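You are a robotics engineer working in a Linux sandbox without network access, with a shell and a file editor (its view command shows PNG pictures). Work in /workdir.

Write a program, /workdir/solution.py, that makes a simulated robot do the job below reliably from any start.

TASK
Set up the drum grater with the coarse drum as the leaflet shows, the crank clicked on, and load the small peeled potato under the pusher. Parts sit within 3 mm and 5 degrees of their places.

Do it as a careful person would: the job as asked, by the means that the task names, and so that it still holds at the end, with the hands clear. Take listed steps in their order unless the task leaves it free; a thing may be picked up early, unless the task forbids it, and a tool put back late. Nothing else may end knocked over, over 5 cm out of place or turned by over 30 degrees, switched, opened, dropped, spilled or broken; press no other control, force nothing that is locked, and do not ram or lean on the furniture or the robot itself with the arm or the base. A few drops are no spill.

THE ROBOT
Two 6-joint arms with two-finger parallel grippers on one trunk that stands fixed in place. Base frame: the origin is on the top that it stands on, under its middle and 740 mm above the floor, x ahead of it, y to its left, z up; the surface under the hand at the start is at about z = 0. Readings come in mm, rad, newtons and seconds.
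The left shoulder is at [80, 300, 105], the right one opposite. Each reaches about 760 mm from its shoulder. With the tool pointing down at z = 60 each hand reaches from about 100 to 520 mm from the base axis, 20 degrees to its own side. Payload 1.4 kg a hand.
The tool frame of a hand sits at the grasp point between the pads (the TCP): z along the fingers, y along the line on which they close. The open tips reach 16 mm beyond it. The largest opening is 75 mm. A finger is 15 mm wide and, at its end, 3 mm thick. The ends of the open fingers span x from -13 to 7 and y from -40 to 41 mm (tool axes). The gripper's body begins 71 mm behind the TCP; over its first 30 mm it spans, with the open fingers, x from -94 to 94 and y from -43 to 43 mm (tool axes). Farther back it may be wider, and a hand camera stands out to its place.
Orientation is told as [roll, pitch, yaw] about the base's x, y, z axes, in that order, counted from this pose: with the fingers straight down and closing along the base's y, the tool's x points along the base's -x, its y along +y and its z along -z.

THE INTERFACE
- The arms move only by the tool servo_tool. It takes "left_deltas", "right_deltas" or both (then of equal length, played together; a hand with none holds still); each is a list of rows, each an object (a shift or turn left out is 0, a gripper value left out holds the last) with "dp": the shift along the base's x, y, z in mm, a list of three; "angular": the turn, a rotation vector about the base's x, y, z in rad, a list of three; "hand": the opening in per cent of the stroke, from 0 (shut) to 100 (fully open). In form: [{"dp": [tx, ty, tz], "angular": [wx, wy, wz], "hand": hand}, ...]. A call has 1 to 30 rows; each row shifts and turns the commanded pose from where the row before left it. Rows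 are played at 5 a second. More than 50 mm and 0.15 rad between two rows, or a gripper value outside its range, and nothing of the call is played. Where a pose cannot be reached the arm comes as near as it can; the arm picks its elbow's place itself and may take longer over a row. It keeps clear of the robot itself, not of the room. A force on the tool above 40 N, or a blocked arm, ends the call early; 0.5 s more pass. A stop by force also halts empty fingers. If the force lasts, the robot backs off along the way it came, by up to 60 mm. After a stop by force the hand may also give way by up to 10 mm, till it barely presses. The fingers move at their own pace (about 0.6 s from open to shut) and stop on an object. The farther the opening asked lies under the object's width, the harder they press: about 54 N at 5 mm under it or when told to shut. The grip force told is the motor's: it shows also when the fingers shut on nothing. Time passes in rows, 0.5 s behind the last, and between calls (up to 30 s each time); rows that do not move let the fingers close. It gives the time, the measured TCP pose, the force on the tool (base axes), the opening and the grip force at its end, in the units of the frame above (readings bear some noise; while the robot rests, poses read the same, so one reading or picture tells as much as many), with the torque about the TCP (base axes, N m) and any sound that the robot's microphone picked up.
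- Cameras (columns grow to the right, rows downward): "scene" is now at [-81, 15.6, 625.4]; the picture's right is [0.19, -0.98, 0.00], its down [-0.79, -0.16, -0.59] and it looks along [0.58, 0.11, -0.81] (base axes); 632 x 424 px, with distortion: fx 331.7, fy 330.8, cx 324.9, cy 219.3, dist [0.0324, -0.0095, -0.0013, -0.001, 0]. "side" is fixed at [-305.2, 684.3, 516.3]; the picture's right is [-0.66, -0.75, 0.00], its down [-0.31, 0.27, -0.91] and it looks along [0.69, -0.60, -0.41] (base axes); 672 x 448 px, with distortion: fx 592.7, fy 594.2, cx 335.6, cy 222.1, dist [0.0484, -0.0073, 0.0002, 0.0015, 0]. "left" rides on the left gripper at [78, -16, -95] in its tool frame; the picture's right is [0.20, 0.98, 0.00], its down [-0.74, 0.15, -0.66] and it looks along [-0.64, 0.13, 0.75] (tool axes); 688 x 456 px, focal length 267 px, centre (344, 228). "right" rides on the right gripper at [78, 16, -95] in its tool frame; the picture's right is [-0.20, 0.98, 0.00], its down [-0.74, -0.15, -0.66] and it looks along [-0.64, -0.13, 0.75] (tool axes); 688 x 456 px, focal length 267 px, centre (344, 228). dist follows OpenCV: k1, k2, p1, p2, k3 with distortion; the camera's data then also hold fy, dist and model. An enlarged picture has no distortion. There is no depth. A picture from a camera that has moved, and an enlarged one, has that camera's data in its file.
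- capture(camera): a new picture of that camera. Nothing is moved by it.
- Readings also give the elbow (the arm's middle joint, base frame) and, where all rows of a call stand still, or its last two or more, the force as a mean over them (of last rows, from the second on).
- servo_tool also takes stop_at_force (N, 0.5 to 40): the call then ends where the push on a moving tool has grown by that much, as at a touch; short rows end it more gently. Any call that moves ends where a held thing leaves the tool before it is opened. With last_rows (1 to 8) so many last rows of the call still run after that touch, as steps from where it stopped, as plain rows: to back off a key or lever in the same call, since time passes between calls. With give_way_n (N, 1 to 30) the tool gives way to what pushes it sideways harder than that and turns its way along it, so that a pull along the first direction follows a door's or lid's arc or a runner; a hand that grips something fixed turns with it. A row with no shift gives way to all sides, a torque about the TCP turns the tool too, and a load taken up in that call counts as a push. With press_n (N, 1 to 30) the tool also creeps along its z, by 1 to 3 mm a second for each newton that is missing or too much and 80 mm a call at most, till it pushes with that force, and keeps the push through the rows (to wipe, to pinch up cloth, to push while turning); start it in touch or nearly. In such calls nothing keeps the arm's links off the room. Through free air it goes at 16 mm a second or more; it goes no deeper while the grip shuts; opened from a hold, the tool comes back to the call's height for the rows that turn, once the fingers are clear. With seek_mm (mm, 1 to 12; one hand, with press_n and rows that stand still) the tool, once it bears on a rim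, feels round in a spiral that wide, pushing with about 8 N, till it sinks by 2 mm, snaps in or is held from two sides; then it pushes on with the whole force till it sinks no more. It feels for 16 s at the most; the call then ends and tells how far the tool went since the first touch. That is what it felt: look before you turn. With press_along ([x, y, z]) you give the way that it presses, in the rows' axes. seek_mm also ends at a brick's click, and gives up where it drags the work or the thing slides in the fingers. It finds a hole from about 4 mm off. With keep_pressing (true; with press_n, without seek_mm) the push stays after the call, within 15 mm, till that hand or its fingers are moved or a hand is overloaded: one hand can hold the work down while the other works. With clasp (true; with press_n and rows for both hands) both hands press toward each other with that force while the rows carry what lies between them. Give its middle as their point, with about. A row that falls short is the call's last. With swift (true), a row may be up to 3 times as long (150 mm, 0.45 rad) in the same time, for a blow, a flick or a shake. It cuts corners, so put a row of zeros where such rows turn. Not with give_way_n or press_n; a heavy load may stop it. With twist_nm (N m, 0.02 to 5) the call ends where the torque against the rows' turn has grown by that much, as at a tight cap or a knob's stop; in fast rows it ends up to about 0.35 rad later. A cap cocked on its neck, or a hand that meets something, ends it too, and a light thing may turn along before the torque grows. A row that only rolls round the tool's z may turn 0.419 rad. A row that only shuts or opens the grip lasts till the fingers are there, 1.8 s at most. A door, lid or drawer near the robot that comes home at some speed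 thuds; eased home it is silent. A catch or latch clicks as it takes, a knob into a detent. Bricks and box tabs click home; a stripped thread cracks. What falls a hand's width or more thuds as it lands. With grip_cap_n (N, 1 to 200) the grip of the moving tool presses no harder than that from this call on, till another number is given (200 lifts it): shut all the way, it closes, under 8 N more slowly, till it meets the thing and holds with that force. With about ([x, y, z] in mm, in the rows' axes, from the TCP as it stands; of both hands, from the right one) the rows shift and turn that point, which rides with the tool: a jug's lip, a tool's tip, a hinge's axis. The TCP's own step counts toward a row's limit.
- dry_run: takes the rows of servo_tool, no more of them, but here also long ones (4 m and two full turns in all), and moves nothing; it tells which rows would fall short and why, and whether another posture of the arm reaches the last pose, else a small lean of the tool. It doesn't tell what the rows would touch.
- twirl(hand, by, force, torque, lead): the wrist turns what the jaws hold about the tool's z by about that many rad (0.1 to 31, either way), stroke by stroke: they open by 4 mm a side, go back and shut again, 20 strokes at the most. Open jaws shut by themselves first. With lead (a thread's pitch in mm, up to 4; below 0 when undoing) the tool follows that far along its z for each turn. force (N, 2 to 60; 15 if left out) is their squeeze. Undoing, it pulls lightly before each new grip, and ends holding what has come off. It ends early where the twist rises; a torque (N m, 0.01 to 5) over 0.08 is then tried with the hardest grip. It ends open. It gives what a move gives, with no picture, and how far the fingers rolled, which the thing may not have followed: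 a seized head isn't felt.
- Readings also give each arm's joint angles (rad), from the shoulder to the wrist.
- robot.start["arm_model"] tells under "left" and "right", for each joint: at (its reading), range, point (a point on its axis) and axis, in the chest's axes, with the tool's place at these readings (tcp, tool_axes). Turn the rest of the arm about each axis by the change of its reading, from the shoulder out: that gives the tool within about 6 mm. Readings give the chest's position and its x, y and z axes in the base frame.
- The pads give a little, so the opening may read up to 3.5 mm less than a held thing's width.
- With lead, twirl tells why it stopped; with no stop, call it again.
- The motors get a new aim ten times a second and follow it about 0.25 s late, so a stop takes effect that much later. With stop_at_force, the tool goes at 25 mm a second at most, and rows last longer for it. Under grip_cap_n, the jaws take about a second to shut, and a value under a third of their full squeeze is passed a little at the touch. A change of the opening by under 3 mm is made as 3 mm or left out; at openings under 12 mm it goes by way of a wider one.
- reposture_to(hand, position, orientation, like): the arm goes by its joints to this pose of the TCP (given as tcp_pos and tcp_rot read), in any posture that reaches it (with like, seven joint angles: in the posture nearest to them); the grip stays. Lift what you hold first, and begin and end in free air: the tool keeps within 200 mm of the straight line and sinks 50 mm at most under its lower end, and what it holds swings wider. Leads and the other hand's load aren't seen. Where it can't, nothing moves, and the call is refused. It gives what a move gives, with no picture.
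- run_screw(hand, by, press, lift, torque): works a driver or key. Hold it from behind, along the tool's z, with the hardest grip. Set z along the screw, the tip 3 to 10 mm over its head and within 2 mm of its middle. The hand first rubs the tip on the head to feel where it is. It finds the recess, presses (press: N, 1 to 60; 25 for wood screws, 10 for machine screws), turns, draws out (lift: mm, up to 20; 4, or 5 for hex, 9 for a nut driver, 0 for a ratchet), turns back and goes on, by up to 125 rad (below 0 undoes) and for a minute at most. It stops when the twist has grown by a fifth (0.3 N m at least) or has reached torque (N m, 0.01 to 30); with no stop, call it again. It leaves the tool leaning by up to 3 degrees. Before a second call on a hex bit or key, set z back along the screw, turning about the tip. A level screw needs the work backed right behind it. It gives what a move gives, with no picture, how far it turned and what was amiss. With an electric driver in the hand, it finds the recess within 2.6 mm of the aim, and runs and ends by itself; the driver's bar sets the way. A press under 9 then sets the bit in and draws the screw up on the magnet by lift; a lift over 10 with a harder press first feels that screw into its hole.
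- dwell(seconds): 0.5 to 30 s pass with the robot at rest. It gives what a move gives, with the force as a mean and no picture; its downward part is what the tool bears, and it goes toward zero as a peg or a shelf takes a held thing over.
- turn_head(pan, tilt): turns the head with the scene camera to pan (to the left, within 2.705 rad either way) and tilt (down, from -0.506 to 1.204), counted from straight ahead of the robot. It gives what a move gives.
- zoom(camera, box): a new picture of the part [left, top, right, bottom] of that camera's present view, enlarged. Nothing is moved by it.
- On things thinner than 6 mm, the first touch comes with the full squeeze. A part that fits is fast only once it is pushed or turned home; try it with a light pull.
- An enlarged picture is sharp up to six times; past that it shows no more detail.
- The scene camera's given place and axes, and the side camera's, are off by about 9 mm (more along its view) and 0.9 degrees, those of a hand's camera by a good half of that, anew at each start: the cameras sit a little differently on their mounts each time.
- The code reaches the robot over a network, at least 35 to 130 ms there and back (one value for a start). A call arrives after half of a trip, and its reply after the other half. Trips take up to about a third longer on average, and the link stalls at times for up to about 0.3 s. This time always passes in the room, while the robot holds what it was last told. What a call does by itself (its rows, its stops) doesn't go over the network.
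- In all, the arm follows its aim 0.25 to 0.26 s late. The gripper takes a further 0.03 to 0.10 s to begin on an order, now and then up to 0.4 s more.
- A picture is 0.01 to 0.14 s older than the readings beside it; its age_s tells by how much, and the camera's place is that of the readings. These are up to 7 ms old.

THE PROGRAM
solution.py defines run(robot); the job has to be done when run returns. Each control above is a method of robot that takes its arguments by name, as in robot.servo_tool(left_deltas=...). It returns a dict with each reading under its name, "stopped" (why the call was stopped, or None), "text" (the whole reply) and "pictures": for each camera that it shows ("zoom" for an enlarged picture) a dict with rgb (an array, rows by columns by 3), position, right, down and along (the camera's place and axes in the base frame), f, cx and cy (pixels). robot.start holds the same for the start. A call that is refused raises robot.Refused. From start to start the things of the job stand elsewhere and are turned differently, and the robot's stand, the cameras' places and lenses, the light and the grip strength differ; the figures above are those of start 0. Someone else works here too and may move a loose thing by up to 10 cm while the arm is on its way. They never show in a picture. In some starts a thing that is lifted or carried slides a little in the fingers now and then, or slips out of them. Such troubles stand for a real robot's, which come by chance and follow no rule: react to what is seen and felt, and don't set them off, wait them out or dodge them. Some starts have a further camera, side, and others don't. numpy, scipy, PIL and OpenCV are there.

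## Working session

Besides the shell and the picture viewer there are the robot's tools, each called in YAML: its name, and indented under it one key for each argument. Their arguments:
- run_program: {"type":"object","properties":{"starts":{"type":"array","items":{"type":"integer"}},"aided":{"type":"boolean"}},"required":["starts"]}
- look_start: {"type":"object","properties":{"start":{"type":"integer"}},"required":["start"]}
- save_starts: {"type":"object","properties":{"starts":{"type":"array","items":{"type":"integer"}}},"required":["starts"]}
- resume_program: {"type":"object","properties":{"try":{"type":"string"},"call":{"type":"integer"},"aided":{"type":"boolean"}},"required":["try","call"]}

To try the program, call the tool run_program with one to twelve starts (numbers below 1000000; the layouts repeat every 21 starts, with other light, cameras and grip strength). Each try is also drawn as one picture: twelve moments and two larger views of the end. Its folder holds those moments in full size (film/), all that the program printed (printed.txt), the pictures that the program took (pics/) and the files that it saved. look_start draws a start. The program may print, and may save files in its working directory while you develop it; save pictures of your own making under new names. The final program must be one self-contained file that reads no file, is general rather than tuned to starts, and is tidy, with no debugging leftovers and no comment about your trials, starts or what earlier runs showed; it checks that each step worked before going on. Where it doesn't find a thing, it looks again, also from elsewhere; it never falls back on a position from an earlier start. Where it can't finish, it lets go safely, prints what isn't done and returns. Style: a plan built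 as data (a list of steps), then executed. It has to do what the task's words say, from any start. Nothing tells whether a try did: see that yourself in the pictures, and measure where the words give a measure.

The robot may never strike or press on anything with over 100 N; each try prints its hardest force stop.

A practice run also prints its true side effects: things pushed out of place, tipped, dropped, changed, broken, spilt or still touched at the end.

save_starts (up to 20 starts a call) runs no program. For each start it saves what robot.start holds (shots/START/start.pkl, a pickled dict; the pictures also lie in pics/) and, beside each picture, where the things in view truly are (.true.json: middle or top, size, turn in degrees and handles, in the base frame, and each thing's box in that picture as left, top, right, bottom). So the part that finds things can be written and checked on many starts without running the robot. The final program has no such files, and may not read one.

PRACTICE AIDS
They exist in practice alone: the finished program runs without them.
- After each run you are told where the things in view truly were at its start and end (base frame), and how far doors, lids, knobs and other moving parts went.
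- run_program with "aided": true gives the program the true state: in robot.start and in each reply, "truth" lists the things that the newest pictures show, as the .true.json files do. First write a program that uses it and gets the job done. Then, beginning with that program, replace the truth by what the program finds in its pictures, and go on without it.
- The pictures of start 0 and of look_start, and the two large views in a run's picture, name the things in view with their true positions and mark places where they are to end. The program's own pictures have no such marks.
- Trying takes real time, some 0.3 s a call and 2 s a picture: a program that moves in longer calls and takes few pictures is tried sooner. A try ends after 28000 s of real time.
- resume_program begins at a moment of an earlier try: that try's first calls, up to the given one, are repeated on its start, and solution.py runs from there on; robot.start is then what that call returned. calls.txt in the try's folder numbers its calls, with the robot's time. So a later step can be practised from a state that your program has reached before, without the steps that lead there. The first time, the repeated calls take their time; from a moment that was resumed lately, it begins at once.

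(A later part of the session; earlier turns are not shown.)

```bash
cd /workdir; cat src/d_view.py src/e_fit.py src/f_space.py
```

```text
# ----------------------------------------------------------------------------
# Pictures, and fitting shapes to them
# ----------------------------------------------------------------------------

DIRECTIONS = 8


def ramp(value, low, high):
    return np.clip((value - low) / (high - low), 0, 1)


def camera_pose(picture):
    return frame(picture['position'], picture['along'], picture['down'])


def sample(image, points):
    points = points.astype(np.float32).reshape(len(points), -1, 2)
    return cv2.remap(image, points, None, cv2.INTER_LINEAR)


def in_strips(function, *images):
    """Works on pictures a few rows at a time, to spare memory; the function gives a list of layers."""
    strips = zip(*(np.array_split(image, 8) for image in images))
    return [np.vstack(layer) for layer in zip(*(function(*strip) for strip in strips))]


class View:
    """A picture without distortion, tied to the frame of its camera."""

    def __init__(self, camera, picture, white=None):
        rgb = np.asarray(picture['rgb'])
        self.camera, self.f = camera, float(picture['f'])
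        self.middle = np.array([picture['cx'], picture['cy']], float) - 0.5
        self.size = np.array(rgb.shape[1::-1])
        if 'dist' in picture:
            K = np.array([[self.f, 0, self.middle[0]], [0, self.f, self.middle[1]], [0, 0, 1]])
            lens = K * [[1, 1, 1], [1, picture['fy'] / self.f, 1], [1, 1, 1]]
            maps = cv2.initUndistortRectifyMap(lens, np.asarray(picture['dist'], float), None, K,
                                               tuple(self.size), cv2.CV_32FC1)
            rgb = cv2.remap(rgb, *maps, cv2.INTER_CUBIC, borderMode=cv2.BORDER_REPLICATE)
        self.rgb = rgb
        smooth = cv2.GaussianBlur(rgb.astype(np.float32), (0, 0), 0.7)
        self.white = self.find_white(smooth) if white is None else white
        self.colours = in_strips(lambda strip: self.classify(strip / self.white), smooth)
        level = 110 * np.log(smooth + 60)
        self.slopes = [cv2.Scharr(level, cv2.CV_32F, *d, scale=1 / 32) for d in ((1, 0), (0, 1))]
        self.maps = {}

    @staticmethod
    def find_white(rgb):
        """The colour cast, from the pale surfaces in the picture."""
        flat = rgb[::4, ::4].reshape(-1, 3)
        top, low = flat.max(1), flat.min(1)
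        pale = flat[(low > 0.7 * top) & (top > 90) & (top < 248)]
        cast = np.median(pale / pale.mean(1, keepdims=True), 0) if len(pale) > 200 else np.ones(3)
        return cast.astype(np.float32)

    @staticmethod
    def classify(rgb):
        """For each of COLOURS, how well each pixel matches it, from 0 to 1."""
        r, g, b = cv2.split(rgb + 6)
        top = np.maximum(np.maximum(r, g), b)
        tint = 1 - np.minimum(np.minimum(r, g), b) / top
        green = ramp(g / r, 1.06, 1.2) * ramp(g / b, 0.98, 1.08)
        red = ramp(r / g, 1.45, 1.9) * ramp(b / g, 0.66, 0.8)
        cream = ramp(tint, 0.36, 0.24) * ramp(top, 45, 75) * (1 - green)
        yellow = ramp(b / g, 0.5, 0.38) * ramp(g / r, 0.66, 0.74)
        black = ramp(top, 125, 90) * ramp(tint, 0.36, 0.24) * (1 - green)
        wood = ramp(r / g, 1.15, 1.25) * ramp(b / g, 0.88, 0.78) * (1 - yellow)
        potato = ramp(b / g, 0.86, 0.76) * ramp(g / r, 0.82, 0.88) * ramp(g / r, 1.12, 1.04) * (1 - yellow)
        return [green, red, cream, 1 - np.maximum(green, red), yellow, black, wood, potato]

    def pixels(self, local):
        return self.middle + self.f * local[..., :2] / np.maximum(local[..., 2:], 1.0)

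    def project(self, points):
        return self.pixels(apply(inv(self.camera.T), points))

    def inside(self, pixels, border=3):
        return ((pixels >= border) & (pixels < self.size - 1 - border)).all(-1)

    def rays(self, pixels):
        local = np.concatenate([(pixels - self.middle) / self.f, np.ones(pixels.shape[:-1] + (1,))], -1)
        return local @ self.camera.T[:3, :3].T

    def on_level(self, pixels, z):
        """Where the rays through these pixels come down to the height z."""
        eye, rays = self.camera.T[:3, 3], self.rays(np.asarray(pixels, float))
        return eye + rays * (z - eye[2]) / np.minimum(rays[..., 2:], -1e-3)

    @staticmethod
    def sharpness(gx, gy, nx, ny):
        """The picture's slope across a line, less its slope along the line."""
        across = np.sqrt(((gx * nx + gy * ny) ** 2).sum(-1))
        return across, np.maximum(across - 1.5 * np.sqrt(((gy * nx - gx * ny) ** 2).sum(-1)), 0)

    def search_maps(self, shrink):
        """Maps of edges by direction, then of colours, at a smaller size."""
        if shrink not in self.maps:
            size = tuple(-(-self.size // shrink))
            maps = []
            for a in np.arange(DIRECTIONS) * math.pi / DIRECTIONS:
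                edge, = in_strips(lambda *g: self.sharpness(*g, math.cos(a), math.sin(a))[1:], *self.slopes)
                edge = cv2.dilate(edge * edge / (edge * edge + 9), np.ones((shrink | 1,) * 2, np.uint8))
                edge = cv2.resize(edge, size, interpolation=cv2.INTER_AREA)
                maps.append(cv2.GaussianBlur(edge, (0, 0), 0.7) - 0.5 * cv2.GaussianBlur(edge, (0, 0), 4))
            self.maps[shrink] = maps + [cv2.resize(c, size, interpolation=cv2.INTER_AREA) if shrink > 1 else c
                                        for c in self.colours]
        return self.maps[shrink]


class Trace:
    """The points on a thing's lines that a view should show."""

    def __init__(self, view, thing, others=(), count=400, border=3):
        shape, T = thing.shape, thing.T
        eye = view.camera.T[:3, 3]
        own_eye = apply(inv(T), eye)
        edge, t, outline = shape.lines(own_eye, count)
        own = shape.on_edges(edge, t)
        to_camera = inv(view.camera.T) @ T
        local = apply(to_camera, own)
        keep = np.flatnonzero((local[:, 2] > 15) & view.inside(view.pixels(local), border))
        keep = keep[~shape.hides(own_eye, own[keep])]
        self.unhidden = len(keep)
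        keep = keep[~hidden_by([o for o in others if o is not thing], eye, apply(T, own[keep]))]
        self.view, self.thing, self.share = view, thing, len(keep) / count
        self.edge, self.t, self.outline, self.own = edge[keep], t[keep], outline[keep], own[keep]
        self.colour = shape.colours[self.edge]
        a, b, n1, n2 = shape.edges[self.edge].transpose(1, 0, 2)
        local = local[keep]
        self.pixels = view.pixels(local)
        along = unit(view.pixels(local + 0.1 * unit(b - a) @ to_camera[:3, :3].T) - self.pixels)
        outward = view.pixels(local + 0.1 * (n1 + n2) @ to_camera[:3, :3].T) - self.pixels
        normal = along[:, ::-1] * [1, -1]
        self.normal = normal * np.where((normal * outward).sum(1) < 0, -1, 1)[:, None]
        self.scale = view.f / local[:, 2]

    def __len__(self):
        return len(self.edge)

    def now(self):
        return self.view.project(apply(self.thing.T, self.own))

    def colour_at(self, pixels):
        out = np.zeros(pixels.shape[:-1], np.float32)
        for c in np.unique(self.colour):
            mine = self.colour == c
            out[mine] = sample(self.view.colours[c], pixels[mine]).reshape(out[mine].shape)
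        return out

    def find_edges(self, reach, most=4):
        """Looks along the normals for edges: their offsets, and how good they are."""
        steps = np.arange(-reach - 1, reach + 2)
        line = self.pixels[:, None] + steps[:, None] * self.normal[:, None]
        aside = self.normal[:, None, ::-1] * [1.5, -1.5]
        gx, gy = (sum(sample(s, line + k * aside) for k in (-1, 0, 1)) / 3 for s in self.view.slopes)
        slope, clean = self.view.sharpness(gx, gy, self.normal[:, :1, None], self.normal[:, 1:, None])
        inner = self.colour_at(line - 2.2 * self.normal[:, None])
        outer = self.colour_at(line + 2.2 * self.normal[:, None])
        match = np.where(self.outline[:, None], inner, np.maximum(inner, outer))
        good = clean ** 2 / (clean ** 2 + 4) * (0.25 + 0.75 * match)
        before, here, after = slope[:, :-2], slope[:, 1:-1], slope[:, 2:]
        good = np.where((here > before) & (here >= after), good[:, 1:-1], 0)
        place = steps[1:-1] + 0.5 * (after - before) / np.maximum(2 * here - before - after, 1e-6)
        best = np.argsort(-good, 1)[:, :most]
        self.good = np.take_along_axis(good, best, 1)
        self.offsets = np.where(self.good > 0, np.take_along_axis(place, best, 1), 1e3)

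    def weigh(self, moved, spread):
        """For points moved along their normals: how far off their edges lie, and how surely."""
        miss = self.offsets - moved[..., None]
        w = self.good * np.exp(-0.5 * (miss / spread) ** 2)
        total = w.sum(-1)
        return (w * miss).sum(-1) / (total + 1e-9), total / (total + 0.15)
def slack(mm, degrees):
    """How far a pose may be off: standard deviations along and about three axes."""
    return np.diag(np.concatenate([np.broadcast_to(mm, 3), np.broadcast_to(degrees, 3) * DEG]))


def level_slack(mm, degrees):
    return slack((mm, mm, 0), (0, 0, degrees))


def match_template(maps, layers, pixels, weights, low, span):
    """Sums the maps under a set of points for every shift from low to low + span."""
    total = np.zeros(span[::-1], np.float32)
    height, width = maps[0].shape
    for layer, (x, y), weight in zip(layers, (np.rint(pixels).astype(int) + low).tolist(), weights):
        x0, y0, x1, y1 = max(x, 0), max(y, 0), min(x + span[0], width), min(y + span[1], height)
        if x0 < x1 and y0 < y1:
            total[y0 - y:y1 - y, x0 - x:x1 - x] += weight * maps[layer][y0:y1, x0:x1]
    return total


def template(trace, shrink):
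    """Points to match for a trace: (index in the trace, layer, offset in pixels, weight)."""
    index = np.arange(len(trace))
    direction = np.arctan2(trace.normal[:, 1], trace.normal[:, 0]) / math.pi * DIRECTIONS
    tinted = index[trace.outline & (trace.colour != COLOURS.index('steel'))][::2]
    return (np.concatenate([index, tinted]),
            np.concatenate([np.rint(direction).astype(int) % DIRECTIONS, DIRECTIONS + trace.colour[tinted]]),
            np.concatenate([0 * trace.normal, -(1.5 + shrink) * trace.normal[tinted]]),
            np.concatenate([np.full(len(index), 1 / len(index)), np.full(len(tinted), 0.4 / max(len(tinted), 1))]))


class Fit:
    """Moves frames, each within its slack, till the things' lines lie on the pictures' edges."""

    def __init__(self, slacks, scenery):
        self.scenery, self.free, count = scenery, {}, 0
        for f, S in slacks.items():
            S = S[:, np.abs(S).sum(0) > 0]
            self.free[f] = f.local, S, slice(count, count + S.shape[1])
            count += S.shape[1]
        self.u, self.information = np.zeros(count), np.eye(count)
        self.pairs, self.support = [], {}

    def set(self, u):
        self.u = u
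        for f, (start, S, part) in self.free.items():
            f.local = nudged(start, S @ u[part])

    def motion(self, points, thing, observer):
        """How points on a thing move against an observer, by the unknowns."""
        out = np.zeros((len(points), 3, len(self.u)))
        for sign, lineage in ((1, thing.lineage()), (-1, observer.lineage())):
            for f in lineage:
                if f in self.free:
                    _, S, part = self.free[f]
                    R = f.parent.T[:3, :3] if f.parent else np.eye(3)
                    swing = np.cross((R @ S[3:]).T, (points - f.T[:3, 3])[:, None])
                    out[:, :, part] += sign * (R @ S[:3] + swing.transpose(0, 2, 1))
        return out

    def flow(self, trace):
        """How a trace's pixels move by the unknowns."""
        camera = trace.view.camera
        points = apply(trace.thing.T, trace.own)
        local = apply(inv(camera.T), points)
        moves = camera.T[:3, :3].T @ self.motion(points, trace.thing, camera)
        return trace.scale[:, None, None] * (moves[:, :2] - (local[:, :2] / local[:, 2:])[..., None] * moves[:, 2:])

    def doubt(self, thing, observer, own_points):
        """The standard deviation, in mm, of the worst known of these points of a thing."""
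        moves = self.motion(apply(thing.T, own_points), thing, observer)
        return math.sqrt(np.linalg.eigvalsh(moves @ np.linalg.inv(self.information) @ moves.transpose(0, 2, 1)).max())

    def scan(self, trace, most=3):
        """The best few coarse matches of a trace within what is still unknown."""
        root = np.linalg.cholesky(np.linalg.inv(self.information))
        flow = self.flow(trace) @ root
        drift = flow.mean(0)
        spread = drift @ drift.T + np.eye(2)
        to_shift = drift.T @ np.linalg.inv(spread)
        bend = ((flow - drift) @ (np.eye(len(self.u)) - to_shift @ drift)).reshape(-1, len(self.u))
        _, size, modes = np.linalg.svd(bend, full_matrices=False)
        size, modes = size[:4] / math.sqrt(len(trace)), modes[:4]
        window = np.minimum(3 * np.sqrt(np.diag(spread)), 260)
        if window.max() < 5 and size[0] < 1.5:
            return [self.u]
        shrink = int(np.clip(max(window.max() / 28, size[0] / 2.5), 1, max(1, np.ptp(trace.pixels, axis=0).max() / 36)))
        step = 1.3 * shrink / np.maximum(size, 1e-3)
        while np.prod(2 * np.floor(2.6 / step) + 1) > 140:
            step *= 1.15
        reach = np.ceil(window / shrink).astype(int)
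        shifts = shrink * np.stack(np.meshgrid(*(np.arange(-r, r + 1) for r in reach)), -1)
        far = np.einsum('...i,ij,...j', shifts, np.linalg.inv(spread), shifts)
        index, layers, offsets, weights = template(trace, shrink)
        found = []
        for amounts in itertools.product(*(np.arange(-(2.6 // s), 2.6 // s + 1) * s for s in step)):
            if np.linalg.norm(amounts) < 3:
                v = modes.T @ amounts
                pixels = ((trace.pixels + flow @ v)[index] + offsets + 0.5) / shrink - 0.5
                score = match_template(trace.view.search_maps(shrink), layers, pixels, weights, -reach, 2 * reach + 1)
                score = score - 0.008 * (far + v @ v)
                for _ in range(2):
                    at = np.unravel_index(score.argmax(), score.shape)
                    found.append((score[at], v + to_shift @ shifts[at]))
                    score = np.where(np.abs(shifts - shifts[at]).max(-1) < 3 * shrink, -1, score)
        chosen = []
        for _, v in sorted(found, key=lambda item: -item[0]):
            if all(np.sqrt(((flow @ (v - w)) ** 2).sum(1).mean()) > 2.5 * shrink for w in chosen):
                chosen.append(v)
                if len(chosen) == most:
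                    break
        return [self.u + root @ v for v in chosen]

    def polish(self, pairs, mean, information, spreads, count=300):
        """Settles on the nearest edges; gives the information after it and each pair's support.

        Each match has two more unknowns of its own: the thing may show a little swollen or scaled.
        """
        known, size = len(self.u), len(self.u) + 2 * len(pairs)
        prior, support = np.eye(size), dict.fromkeys(pairs, 0.0)
        prior[:known, :known] = information
        for spread in spreads:
            terms = []
            for k, (view, thing) in enumerate(pairs):
                trace = Trace(view, thing, self.scenery, count)
                if len(trace) >= 8:
                    trace.find_edges(int(2.5 * spread + 2))
                    rough = ROUGHNESS.get(thing.name, 0.1) * trace.scale
                    rows = np.zeros((len(trace), size))
                    rows[:, :known] = np.einsum('ni,nij->nj', trace.normal, self.flow(trace))
                    rows[:, known + 2 * k] = trace.outline * np.hypot(0.3, rough)
                    rows[:, known + 2 * k + 1] = 0.003 * (trace.normal * (trace.pixels - trace.pixels.mean(0))).sum(1)
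                    terms.append((trace, rows, rough, min(1, 40 / len(trace)) / (0.3 ** 2 + rough ** 2)))
            step, away = np.zeros(size), np.append(mean - self.u, np.zeros(size - known))
            for width in spread * np.array([1, 1, 1, 0.8, 0.8, 0.65, 0.65]):
                total, pull = prior.copy(), prior @ (away - step)
                for trace, rows, rough, worth in terms:
                    miss, sure = trace.weigh(rows @ step, np.maximum(width, rough)[:, None])
                    weighted = rows.T * (sure * worth / max(1, width))
                    total += weighted @ rows
                    pull += weighted @ miss
                step = step + np.linalg.solve(total, pull)
            self.set(self.u + step[:known])
            for trace, rows, rough, _ in terms:
                miss = (trace.offsets - (rows @ step)[:, None]) / np.maximum(0.9, 0.2 * trace.scale + rough)[:, None]
                support[trace.view, trace.thing] = float((trace.good * np.exp(-0.5 * miss ** 2)).max(1).mean())
        return np.linalg.inv(np.linalg.inv(total)[:known, :known]), support

    def lock(self, view, thing, needed=0.3):
        """Finds a thing in a view, and keeps the match if enough of its lines are there."""
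        trace = Trace(view, thing, self.scenery, 110)
        if len(trace) < 14:
            return False
        mean, results = self.u, []
        for start in self.scan(trace):
            self.set(start)
            information, support = self.polish([(view, thing)], mean, self.information, (4, 2, 1.2), 200)
            off = self.u - mean
            results.append((support[view, thing] - 0.004 * off @ self.information @ off, self.u, information))
        score, u, information = max(results, key=lambda result: result[0])
        self.support[view, thing] = score
        self.set(u if score >= needed else mean)
        if score >= needed:
            self.information = information
            self.pairs.append((view, thing))
        return score >= needed

    def finish(self):
        """Settles all matches together."""
        count = len(self.u)
        self.information, support = self.polish(self.pairs, np.zeros(count), np.eye(count), (1.6, 1.0), 500)
        self.support.update(support)


def match(slacks, scenery, views, things, around):
    """Fits frames to views of things, and of those around them; in another order if the first leaves doubt.

    slacks holds one or more choices of slack for each frame; a later one is tried where an earlier one fails.
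    Gives the best fit, and the pairs of a view and a thing that it should have matched.
    """
    shares = {}
    for view, thing in itertools.product(views, [*things, *around]):
        trace = Trace(view, thing, scenery, 110)
        if len(trace) >= 14 and (len(trace) > 0.3 * trace.unhidden or trace.share > 0.2):
            shares[view, thing] = math.sqrt(trace.share) * (1 if thing in things else 0.3)
    wanted, results = [pair for pair in shares if pair[1] in things], []
    ranked = sorted(views, key=lambda view: -sum(shares.get((view, thing), 0) for thing in things))
    for level, choice in enumerate(slacks):
        for first in ranked:
            order = sorted(ranked, key=lambda view: view is not first)
            fit = Fit(choice, scenery)
            for pair in itertools.product(order, sorted([*things, *around], key=lambda t: -t.shape.radius)):
                if pair in shares:
                    fit.lock(*pair, 0.33 if pair in wanted else 0.45)
            fit.finish()
            worth = sum(fit.support[pair] * shares[pair] for pair in fit.pairs) - 0.003 * fit.u @ fit.u - 0.05 * level
            least = min([fit.support.get(pair, 0) for pair in wanted], default=1) * (fit.u @ fit.u < 45)
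            results.append((worth, least, fit.u, fit))
            fit.set(0 * fit.u)
            if least > 0.58:
                break
        _, least, u, fit = max(results, key=lambda result: result[0])
        if least > 0.45:
            break
    fit.set(u)
    return fit, wanted
# ----------------------------------------------------------------------------
# Keeping clear of things, and finding ways between them
# ----------------------------------------------------------------------------

JOINT_REACH = np.array([450, 480, 400, 260, 200, 130.0])
FAR = 45.0
BERTH = 18.0    # the robot refuses to bring its links nearer to each other than about this
ROOM_MIDDLE, ROOM_HALF = np.array([200, 0]), np.array([520, 700])    # the arms stay over the table


def clearance(points, obstacles, shy, radii=0.0):
    """The least clearance of each set of points from the table and the obstacles; the robot's body counts shy larger."""
    flat = points.reshape(-1, 3)
    reach = FAR + np.max(radii)
    height = np.minimum(np.minimum(flat[:, 2], reach), (ROOM_HALF - np.abs(flat[:, :2] - ROOM_MIDDLE)).min(1))
    for thing in obstacles:
        extra = shy * isinstance(thing.shape, Balls)
        height = np.minimum(height, thing.shape.height_over(apply(inv(thing.T), flat), reach + extra) - extra)
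    return (height.reshape(points.shape[:-1]) - radii).min(-1)


def own_clearance(points, links):
    """The least clearance of each set of a hand's points from the arm's own shoulder and upper arm."""
    return (np.linalg.norm(points[:, :, None] - links[:, None, :5], axis=-1) - LINK_RADII[:5]).min((1, 2))


class Space:
    """The postures of one arm, with its present opening and load, among obstacles."""

    random = np.random.default_rng(1)

    def __init__(self, arm, obstacles):
        self.side, self.obstacles, self.shy = arm.side, obstacles, arm.shy
        load = [apply(arm.held.local, arm.held.shape.skin(14))] if arm.held else []
        self.points = np.concatenate([*hand_skin(arm.side, round(arm.opening)), *load])

    def clearance(self, q):
        points, links = apply(forward(self.side, q), self.points), link_centres(self.side, q)
        others = [o for o in self.obstacles if o.name != self.side + ' plate']
        return np.minimum.reduce([clearance(points, self.obstacles, self.shy),
                                  np.linalg.norm((links[:, 10] - column(self.side))[:, :2], axis=1) - NEAREST,
                                  own_clearance(points[:, ::2], links) - self.shy - 5,
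                                  clearance(links[:, 1:], others, self.shy + BERTH, LINK_RADII[1:]) + 5])

    def route(self, start, goal, margins=(38, 26, 16)):
        """Postures to pass through from start to goal, or None."""
        ends = np.array([start, goal])
        room = self.clearance(ends) - 2

        def length(a, b):
            return np.linalg.norm((b - a) * JOINT_REACH, axis=-1)

        def is_free(a, b):
            q = np.linspace(a, b, int(length(a, b) / 16) + 2)
            needed = np.minimum(margin, (room + 0.2 * length(ends, q[:, None])).min(1))
            return all((self.clearance(q[k::4]) >= needed[k::4]).all() for k in range(min(4, len(q))))

        def grow(tree, target, most):
            k = int(np.argmin(length(np.array([q for q, _ in tree]), target)))
            for share in (1, 0.5, 0.2):
                t = min(1, share * most / (length(tree[k][0], target) + 1e-9))
                q = tree[k][0] + t * (target - tree[k][0])
                if is_free(tree[k][0], q):
                    tree.append((q, k))
                    return q
            return None

        def branch(tree):
            k, out = len(tree) - 1, []
            while k is not None:
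                out.append(tree[k][0])
                k = tree[k][1]
            return out

        for margin in margins:
            if is_free(start, goal):
                return [goal]
            trees = [(start, None)], [(goal, None)]
            for n in range(160):
                target = start + self.random.uniform(-0.2, 1.2, 6) * (goal - start)
                target += self.random.normal((0, -0.25, -0.15, -0.1, 0, 0), (0.25, 0.35, 0.35, 0.4, 0.35, 0.4))
                target = np.clip(target, Q_LOW + (0.1, 0.6, 0.7, 0.1, 0.3, 0.1), Q_HIGH - (0.1, 0.3, 0.3, 0.1, 0.3, 0.1))
                new = grow(trees[n % 2], target, 260)
                met = None if new is None else grow(trees[1 - n % 2], new, 3000)
                if met is not None and np.allclose(met, new):
                    path = branch(trees[0])[::-1] + branch(trees[1])[1:]
                    return self.shorten(path, is_free)[1:]
        return None

    def shorten(self, path, is_free):
        for attempt in range(14):
            k = 0
            while k + 2 < len(path) and attempt % 6 == 0:
                if is_free(path[k], path[k + 2]):
                    del path[k + 1]
                else:
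                    k += 1
            if len(path) > 2:
                k = self.random.integers(1, len(path) - 1)
                q = path[k] + self.random.uniform(0, 0.7, 6) * ((path[k - 1] + path[k + 1]) / 2 - path[k])
                if is_free(path[k - 1], q) and is_free(q, path[k + 1]):
                    path[k] = q
        return path
```

```bash
cd /workdir; cat src/g_arm.py
```

```text
# ----------------------------------------------------------------------------
# Moving the arms
# ----------------------------------------------------------------------------

LOG = []  # DEV
STROKE = 75.0
STIFFNESS = np.array([80, 80, 80, 10, 10, 10]) * 1e3      # N mm per rad
DEAD_BAND = np.array([5.5, 15.5, 15, 16, 14, 10]) * 1e-3  # rad: how far a joint stops short of its aim
SCATTER = np.array([1.9, 2.8, 3.7, 3.4, 2.9, 2.4]) * 1e-3  # rad: how much that varies from move to move
BACKLASH = np.array([2.7, 0, 0, 0, 0, 0]) * 1e-3          # rad, to either side, where gravity does not take it up
PASSING_ERROR = 0.38 * DEG                                # of a joint's reading: the part that changes with the posture
NO_WRENCH = np.zeros(6)
BACKING = 3.0                                             # N: how much harder than the push a backer pushes at least


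class Trouble(Exception):
    """Something went wrong that another go may mend."""


def succeeds(action, *arguments):
    """Runs an action; a trouble in it is told, and ends only that action."""
    try:
        action(*arguments)
    except Exception as trouble:
        print('Trouble: %s.' % trouble)
        return False
    return True


def wrench_at(hand, point, force, torque=(0, 0, 0)):
    """A force at a point and a torque, as a wrench about the tool."""
    return np.concatenate([force, np.cross(point - hand[:3, 3], force) + torque])


def error_modes(side, q):
    """How the joints lie off their readings by each of an arm's errors.

    These are the joints' lasting errors, a shift and a lean of the whole arm, and the joints' passing errors.
    """
    J, whole = jacobian(side, q), np.eye(6)
    whole[:3, 3:] = np.cross(np.eye(3), forward(side, q)[:3, 3] - at(300, 0, 100)).T
    weighted = J.T * [1, 1, 1, 1e4, 1e4, 1e4]
    return np.hstack([np.eye(6), np.linalg.solve(weighted @ J + 100 * np.eye(6), weighted @ whole), np.eye(6)])


def first_spread(side, q):
    """The covariance of these errors at the start, where they turn the tool more than they shift it."""
    J, lasting = jacobian(side, q), np.zeros((18, 9))
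    lasting[:9, :6] = np.vstack([np.eye(6), -J[:3]]) * [0.3, 0.3, 0.3, 2, 1, 2]
    lasting[:6, 6:] = np.linalg.inv(J)[:, 3:] * 1.1
    own = np.concatenate([np.array([0.3, 0.6, 0.3, 0.3, 0.3, 0.3]) * DEG, [1.2] * 3, [0.5 * DEG] * 3, [PASSING_ERROR] * 6])
    return lasting @ lasting.T * DEG ** 2 + np.diag(own ** 2)


class Arm:
    """One arm: where it truly is, and the aims that bring its soft, sticky joints elsewhere."""

    def __init__(self, side, reply):
        self.side, self.held = side, None
        self.hand, self.links = Frame(side + ' hand'), Frame(side + ' arm')
        self.camera = Frame(side, camera_mount(side), parent=self.hand)
        self.aim = self.read = inverse(side, read_pose(reply, side))[0]
        self.heading, self.lash, self.shy, self.tried = np.zeros(6), np.zeros(6), 0.0, []
        self.lag = np.column_stack([np.zeros(6), DEAD_BAND])
        self.lag_spread = np.tile(np.diag([0.004, 0.002]) ** 2, (6, 1, 1))
        self.errors, self.spread = np.zeros(18), first_spread(side, self.read)
        self.update(reply)

    @property
    def offset(self):
        return self.modes @ self.errors

    @property
    def q(self):
        return self.read + self.offset + self.lash

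    def update(self, reply):
        read = inverse(self.side, read_pose(reply, self.side))[0]
        self.moved = read - self.read
        self.lash = np.clip(self.lash - self.moved, -BACKLASH, BACKLASH)
        self.lag_spread[:, 0, 0] += 0.003 ** 2 * np.linalg.norm(self.moved)
        keep = np.concatenate([np.ones(12), np.full(6, math.exp(-np.linalg.norm(self.moved) / 0.7))])
        self.errors = keep * self.errors
        self.spread = np.outer(keep, keep) * self.spread + np.diag((1 - keep ** 2) * PASSING_ERROR ** 2)
        self.read, self.opening = read, float(np.clip(reply[self.side + '_opening'], 0, STROKE))
        self.force, self.modes = np.array(reply[self.side + '_ft_force']), error_modes(self.side, read)
        self.place()

    def place(self):
        self.root = np.linalg.cholesky(self.modes @ self.spread @ self.modes.T + np.eye(6) * (0.04 * DEG) ** 2)
        self.hand.local, self.hand.shape = forward(self.side, self.q), hand_shape(self.side, round(self.opening))
        self.hand.slack = jacobian(self.side, self.q) @ self.root
        self.links.shape = Balls(link_centres(self.side, self.q), LINK_RADII)

    def ghost(self, q, opening=None):
        """The hand and the links as they would stand in another posture."""
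        return [Frame('hand', forward(self.side, q), hand_shape(self.side, round(opening or self.opening))),
                Frame('arm', shape=Balls(link_centres(self.side, q), LINK_RADII))]

    def learn(self, S, u, covariance):
        """Takes in what a picture has told about the hand's pose, in units of a slack S no less than its own."""
        root = np.linalg.solve(jacobian(self.side, self.q), S)
        self.spread[12:, 12:] += root @ root.T - self.root @ self.root.T
        gain = self.spread @ self.modes.T @ np.linalg.inv(root).T
        self.errors = self.errors + gain @ u
        self.spread = self.spread - gain @ (np.eye(6) - covariance) @ gain.T
        self.place()

    def solve(self, T):
        q, room = inverse(self.side, T)
        if np.min(room) < 0:
            raise Trouble('the %s hand cannot reach there' % self.side)
        return q

    def load(self):
        """The wrench that bears what the hand holds."""
        if self.held is None:
            return NO_WRENCH
        return wrench_at(self.hand.T, self.held.centre, WEIGHTS[self.held.name] * Z)

    def rows(self, postures, wrench):
        """Rows that lead through the postures, aiming past the joints' friction."""
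        wrench = wrench + self.load()
        last, aim, rows = self.q, forward(self.side, self.aim), []
        moving = np.ptp([last, *postures], axis=0) > 0.0012
        self.heading, self.run = np.zeros(6), np.zeros(6)
        for q in postures:
            change, last = q - last, q
            heading = moving * np.where(np.abs(change) > 2e-4, np.sign(change), self.heading)
            self.run = np.where(heading == self.heading, self.run, 0) + np.abs(change)
            self.heading, self.bend = heading, jacobian(self.side, q).T @ wrench / STIFFNESS
            past = self.lag[:, 0] + np.where(heading, (self.lag[:, 1] + BACKLASH) * heading, -self.lash)
            offset = error_modes(self.side, q - self.offset - self.lash) @ self.errors
            self.aim = np.clip(q - offset + past + self.bend, Q_LOW, Q_HIGH)
            step = step_to(aim, forward(self.side, self.aim))
            count = int(max(np.linalg.norm(step[:3]) / 49, np.linalg.norm(step[3:]) / 0.147)) + 1
            rows += [{'dp': (step[:3] / count).tolist(), 'angular': (step[3:] / count).tolist()}] * count
            aim = forward(self.side, self.aim)
        return rows

    def adapt(self):
        """Learns each joint's sag and dead band from where a move through free air has left it."""
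        for j, heading in enumerate(self.heading):
            h, spread = np.array([1, heading]), self.lag_spread[j]
            surprise = self.aim[j] - self.bend[j] - self.read[j] - h @ self.lag[j]
            if surprise * heading > 0 or self.run[j] > 0.002 < self.moved[j] * heading or self.run[j] > 0.02:
                gain = spread @ h / (h @ spread @ h + SCATTER[j] ** 2)
                self.lag[j] += gain * surprise
                self.lag_spread[j] = spread - np.outer(gain, h @ spread) + np.eye(2) * 0.0003 ** 2

    def lose_aim(self):
        """After a stop, the aim lies about where the arm is."""
        self.aim, self.lag[:, 0] = self.read, 0
        self.lag_spread[:, 0, 0] += 0.01 ** 2

    def mended(self, T, point, weights):
        """A posture nearer to a pose by as few joints as will do, since each joint that moves adds scatter."""
        here = self.hand.T @ pose(point)
        J = jacobian(self.side, self.q)
        J[:3] += np.cross(J[3:].T, here[:3, 3] - self.hand.T[:3, 3]).T
        J, miss, choices = weights @ J, weights @ step_to(here, T @ pose(point)), []
        for used in itertools.product((0, 1), repeat=6):
            change = np.linalg.lstsq(J * used, miss, rcond=None)[0]
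            scatter = 0.5 * ((J * used * SCATTER) ** 2).sum()
            choices.append((((J @ change - miss) ** 2).sum() + scatter + 300 * change @ change, used, change))
        return self.q + min(choices, key=lambda choice: choice[:2])[2]

    def along_joints(self, goal, pace=1.0):
        """Postures on the straight way in joint space, slow at both ends."""
        poses = forward(self.side, np.linspace(self.q, goal, 9))
        mm, rad = 8 * np.max([gap(A, B) for A, B in zip(poses, poses[1:])], 0)
        count = int(1.5 * max(mm / 40, rad / 0.12) / pace) + 2
        t = np.arange(1, count + 1) / count
        return self.q + (3 * t ** 2 - 2 * t ** 3)[:, None] * (goal - self.q)

    def along_line(self, T, stride=8.0, partly=False):
        """Postures on the straight way to a pose of the hand; if partly, only as far as the arm reaches."""
        step = step_to(self.hand.T, T)
        count = int(max(np.linalg.norm(step[:3]) / stride, np.linalg.norm(step[3:]) * 180 / stride)) + 1
        poses = np.array([nudged(self.hand.T, step * k / count) for k in range(1, count + 1)])
        if partly:
            q, room = inverse(self.side, poses)
            return [self.q, *q[np.cumprod(room > -0.01) > 0]]
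        return self.solve(poses)


class Body:
    """Both arms, and the calls that move them."""

    def __init__(self, robot):
        self.robot, self.clicks = robot, 0
        self.arms = {side: Arm(side, robot.start) for side in SIDE}

    def note(self, reply):
        for arm in self.arms.values():
            arm.update(reply)
        self.clicks += bool(re.search(r'heard.*(snap|click)', reply['text']))
        return reply

    def play(self, paths, wrenches=None):
        """Plays postures for one arm or both; with wrenches the arms are taken to be in touch."""
        rows = {arm: arm.rows(path, (wrenches or {}).get(arm, NO_WRENCH)) for arm, path in paths.items()}
        count = max(map(len, rows.values()))
        for first in range(0, count, 30):
            reply = self.note(self.robot.servo_tool(**{
                arm.side + '_deltas': (own + [{}] * (count - len(own)))[first:first + 30]
                for arm, own in rows.items()}))
            cut = re.search(r'.*(stopped|out of reach|short by).*', reply['text'])
            if cut or reply['stopped']:
                for arm in rows:
                    arm.lose_aim()
                    arm.shy += 12 * ("robot's body" in reply['text'])
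                raise Trouble('a move ended early: %s' % (reply['stopped'] or cut.group(0)))
        for arm in paths if wrenches is None else ():
            arm.adapt()

    def line(self, arm, T, stride=8.0, partly=False):
        self.play({arm: arm.along_line(T, stride, partly)})

    def settle(self, arm, T, point=(0, 0, 0), way=(0, 0, 0)):
        """Goes to a pose, and mends it till a point of the hand's frame lies right, above all across a way.

        Gives how far off the hand stays.
        """
        weights = np.diag([1, 1, 1, 45, 45, 45.0])
        weights[:3, :3] -= 0.65 * np.outer(way, way)
        if gap(arm.hand.T, T)[0] > 5:
            self.line(arm, T, 5)
        offs = []
        for count in range(7):
            q = arm.mended(T, point, weights)
            offs.append(np.linalg.norm(weights @ step_to(arm.hand.T @ pose(point), T @ pose(point))))
            LOG.append('(%.1f' % offs[-1] + (' F%.0f)' % np.linalg.norm(arm.force) if offs[-1] > 2 else ')'))  # DEV
            is_blocked = min(offs[-3:]) > 2 and (count >= 2 and np.ptp(offs[-3:]) < 0.8 or np.linalg.norm(arm.force) > 6)
            if count == 6 or offs[-1] < 0.55 or is_blocked or np.abs(q - arm.q).max() < 0.0012:
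                break
            self.play({arm: [q]})
        return offs[-1]

    def advance(self, arm, goal, way, lead, limit, blend, backer=None):
        """Feels its way along a line toward a pose, pushing harder while it sticks; gives how far short it ends.

        lead is the point of the hand's frame that pushes, limit(distance) the hardest push at a
        distance from the goal, and blend(distance) how much of its drift off the line is mended.
        A backer is an arm that bears on the work from the other side and pushes back.
        """
        force, stuck, rubbing, backing, stand, clicks = 0.0, 0, 0.0, BACKING, backer and backer.q, self.clicks
        while stuck < 2 and self.clicks == clicks:
            tip = apply(arm.hand.T, lead)
            left = way @ (apply(goal, lead) - tip)
            if left < 0.4:
                break
            stride = min(left + 0.5, 3.0 if force or left < 10 or blend(left) == 1 else 6)
            drift = step_to(arm.hand.T @ pose(lead), shifted(goal, -left * way) @ pose(lead))
            T = shifted(nudged(arm.hand.T @ pose(lead), blend(left) * drift), stride * way) @ pose(-lead)
            paths, wrenches = {arm: arm.along_line(T, 3)}, {arm: wrench_at(T, apply(T, lead), force * way)}
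            if backer:
                paths[backer] = [stand]
                wrenches[backer] = wrench_at(backer.hand.T, apply(T, lead), -(force + backing) * way)
            self.play(paths, wrenches)
            moved, felt = way @ (apply(arm.hand.T, lead) - tip), -arm.force @ way
            LOG.append('%.1f/%.0f/%.0f' % (left, force, felt) + ('/%.0f' % (backer.force @ way) if backer else ''))  # DEV
            if backer and force:
                backing = np.clip(backing + 0.5 * (felt + 2 - backer.force @ way), BACKING, 3 * BACKING)
            is_enough = max(force, felt - rubbing) >= limit(left)
            stuck = stuck + 1 if moved < 0.25 * stride and is_enough else 0
            if moved > 0.7 * stride and not force:
                rubbing = np.clip(felt, 0, 2)
            if moved < 0.4 * stride and not is_enough:
                force += max(1.0, 0.3 * force)
            elif moved > 1.1 * stride:
                force = max(0.0, 0.6 * force - 0.5)
            force = min(force, limit(left))
        return way @ (apply(goal, lead) - apply(arm.hand.T, lead))

    def drag(self, arm, poses, wrench, free, most):
        """Leads a thing that drags through poses, pulling along the free axes as much as it lags."""
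        wrench = wrench.copy()
        for T in poses:
            self.play({arm: arm.along_line(T, 6)}, {arm: wrench})
            J = jacobian(arm.side, arm.q)
            give = (J / STIFFNESS @ J.T)[np.ix_(free, free)]
            lag = step_to(arm.hand.T, T)[free]
            wrench[free] = np.clip(wrench[free] + 0.5 * np.linalg.solve(give, lag), -most, most)
            LOG.append(str(np.round(lag * [1, 1, 57][:len(lag)])) + str(np.round(wrench[free])))  # DEV

    def relax(self, *arms):
        """Takes the tension out of arms that are in touch."""
        for _ in range(1 + any(np.linalg.norm(arm.force) > 7 for arm in arms)):
            self.play({arm: [arm.q, arm.q] for arm in arms}, {})

    def fingers(self, arms, opening, force=200):
        rows = [{'hand': float(np.clip(100 * opening / STROKE, 0, 100))}, {}, {}]
        self.note(self.robot.servo_tool(**{arm.side + '_deltas': rows for arm in arms}, grip_cap_n=force))
```

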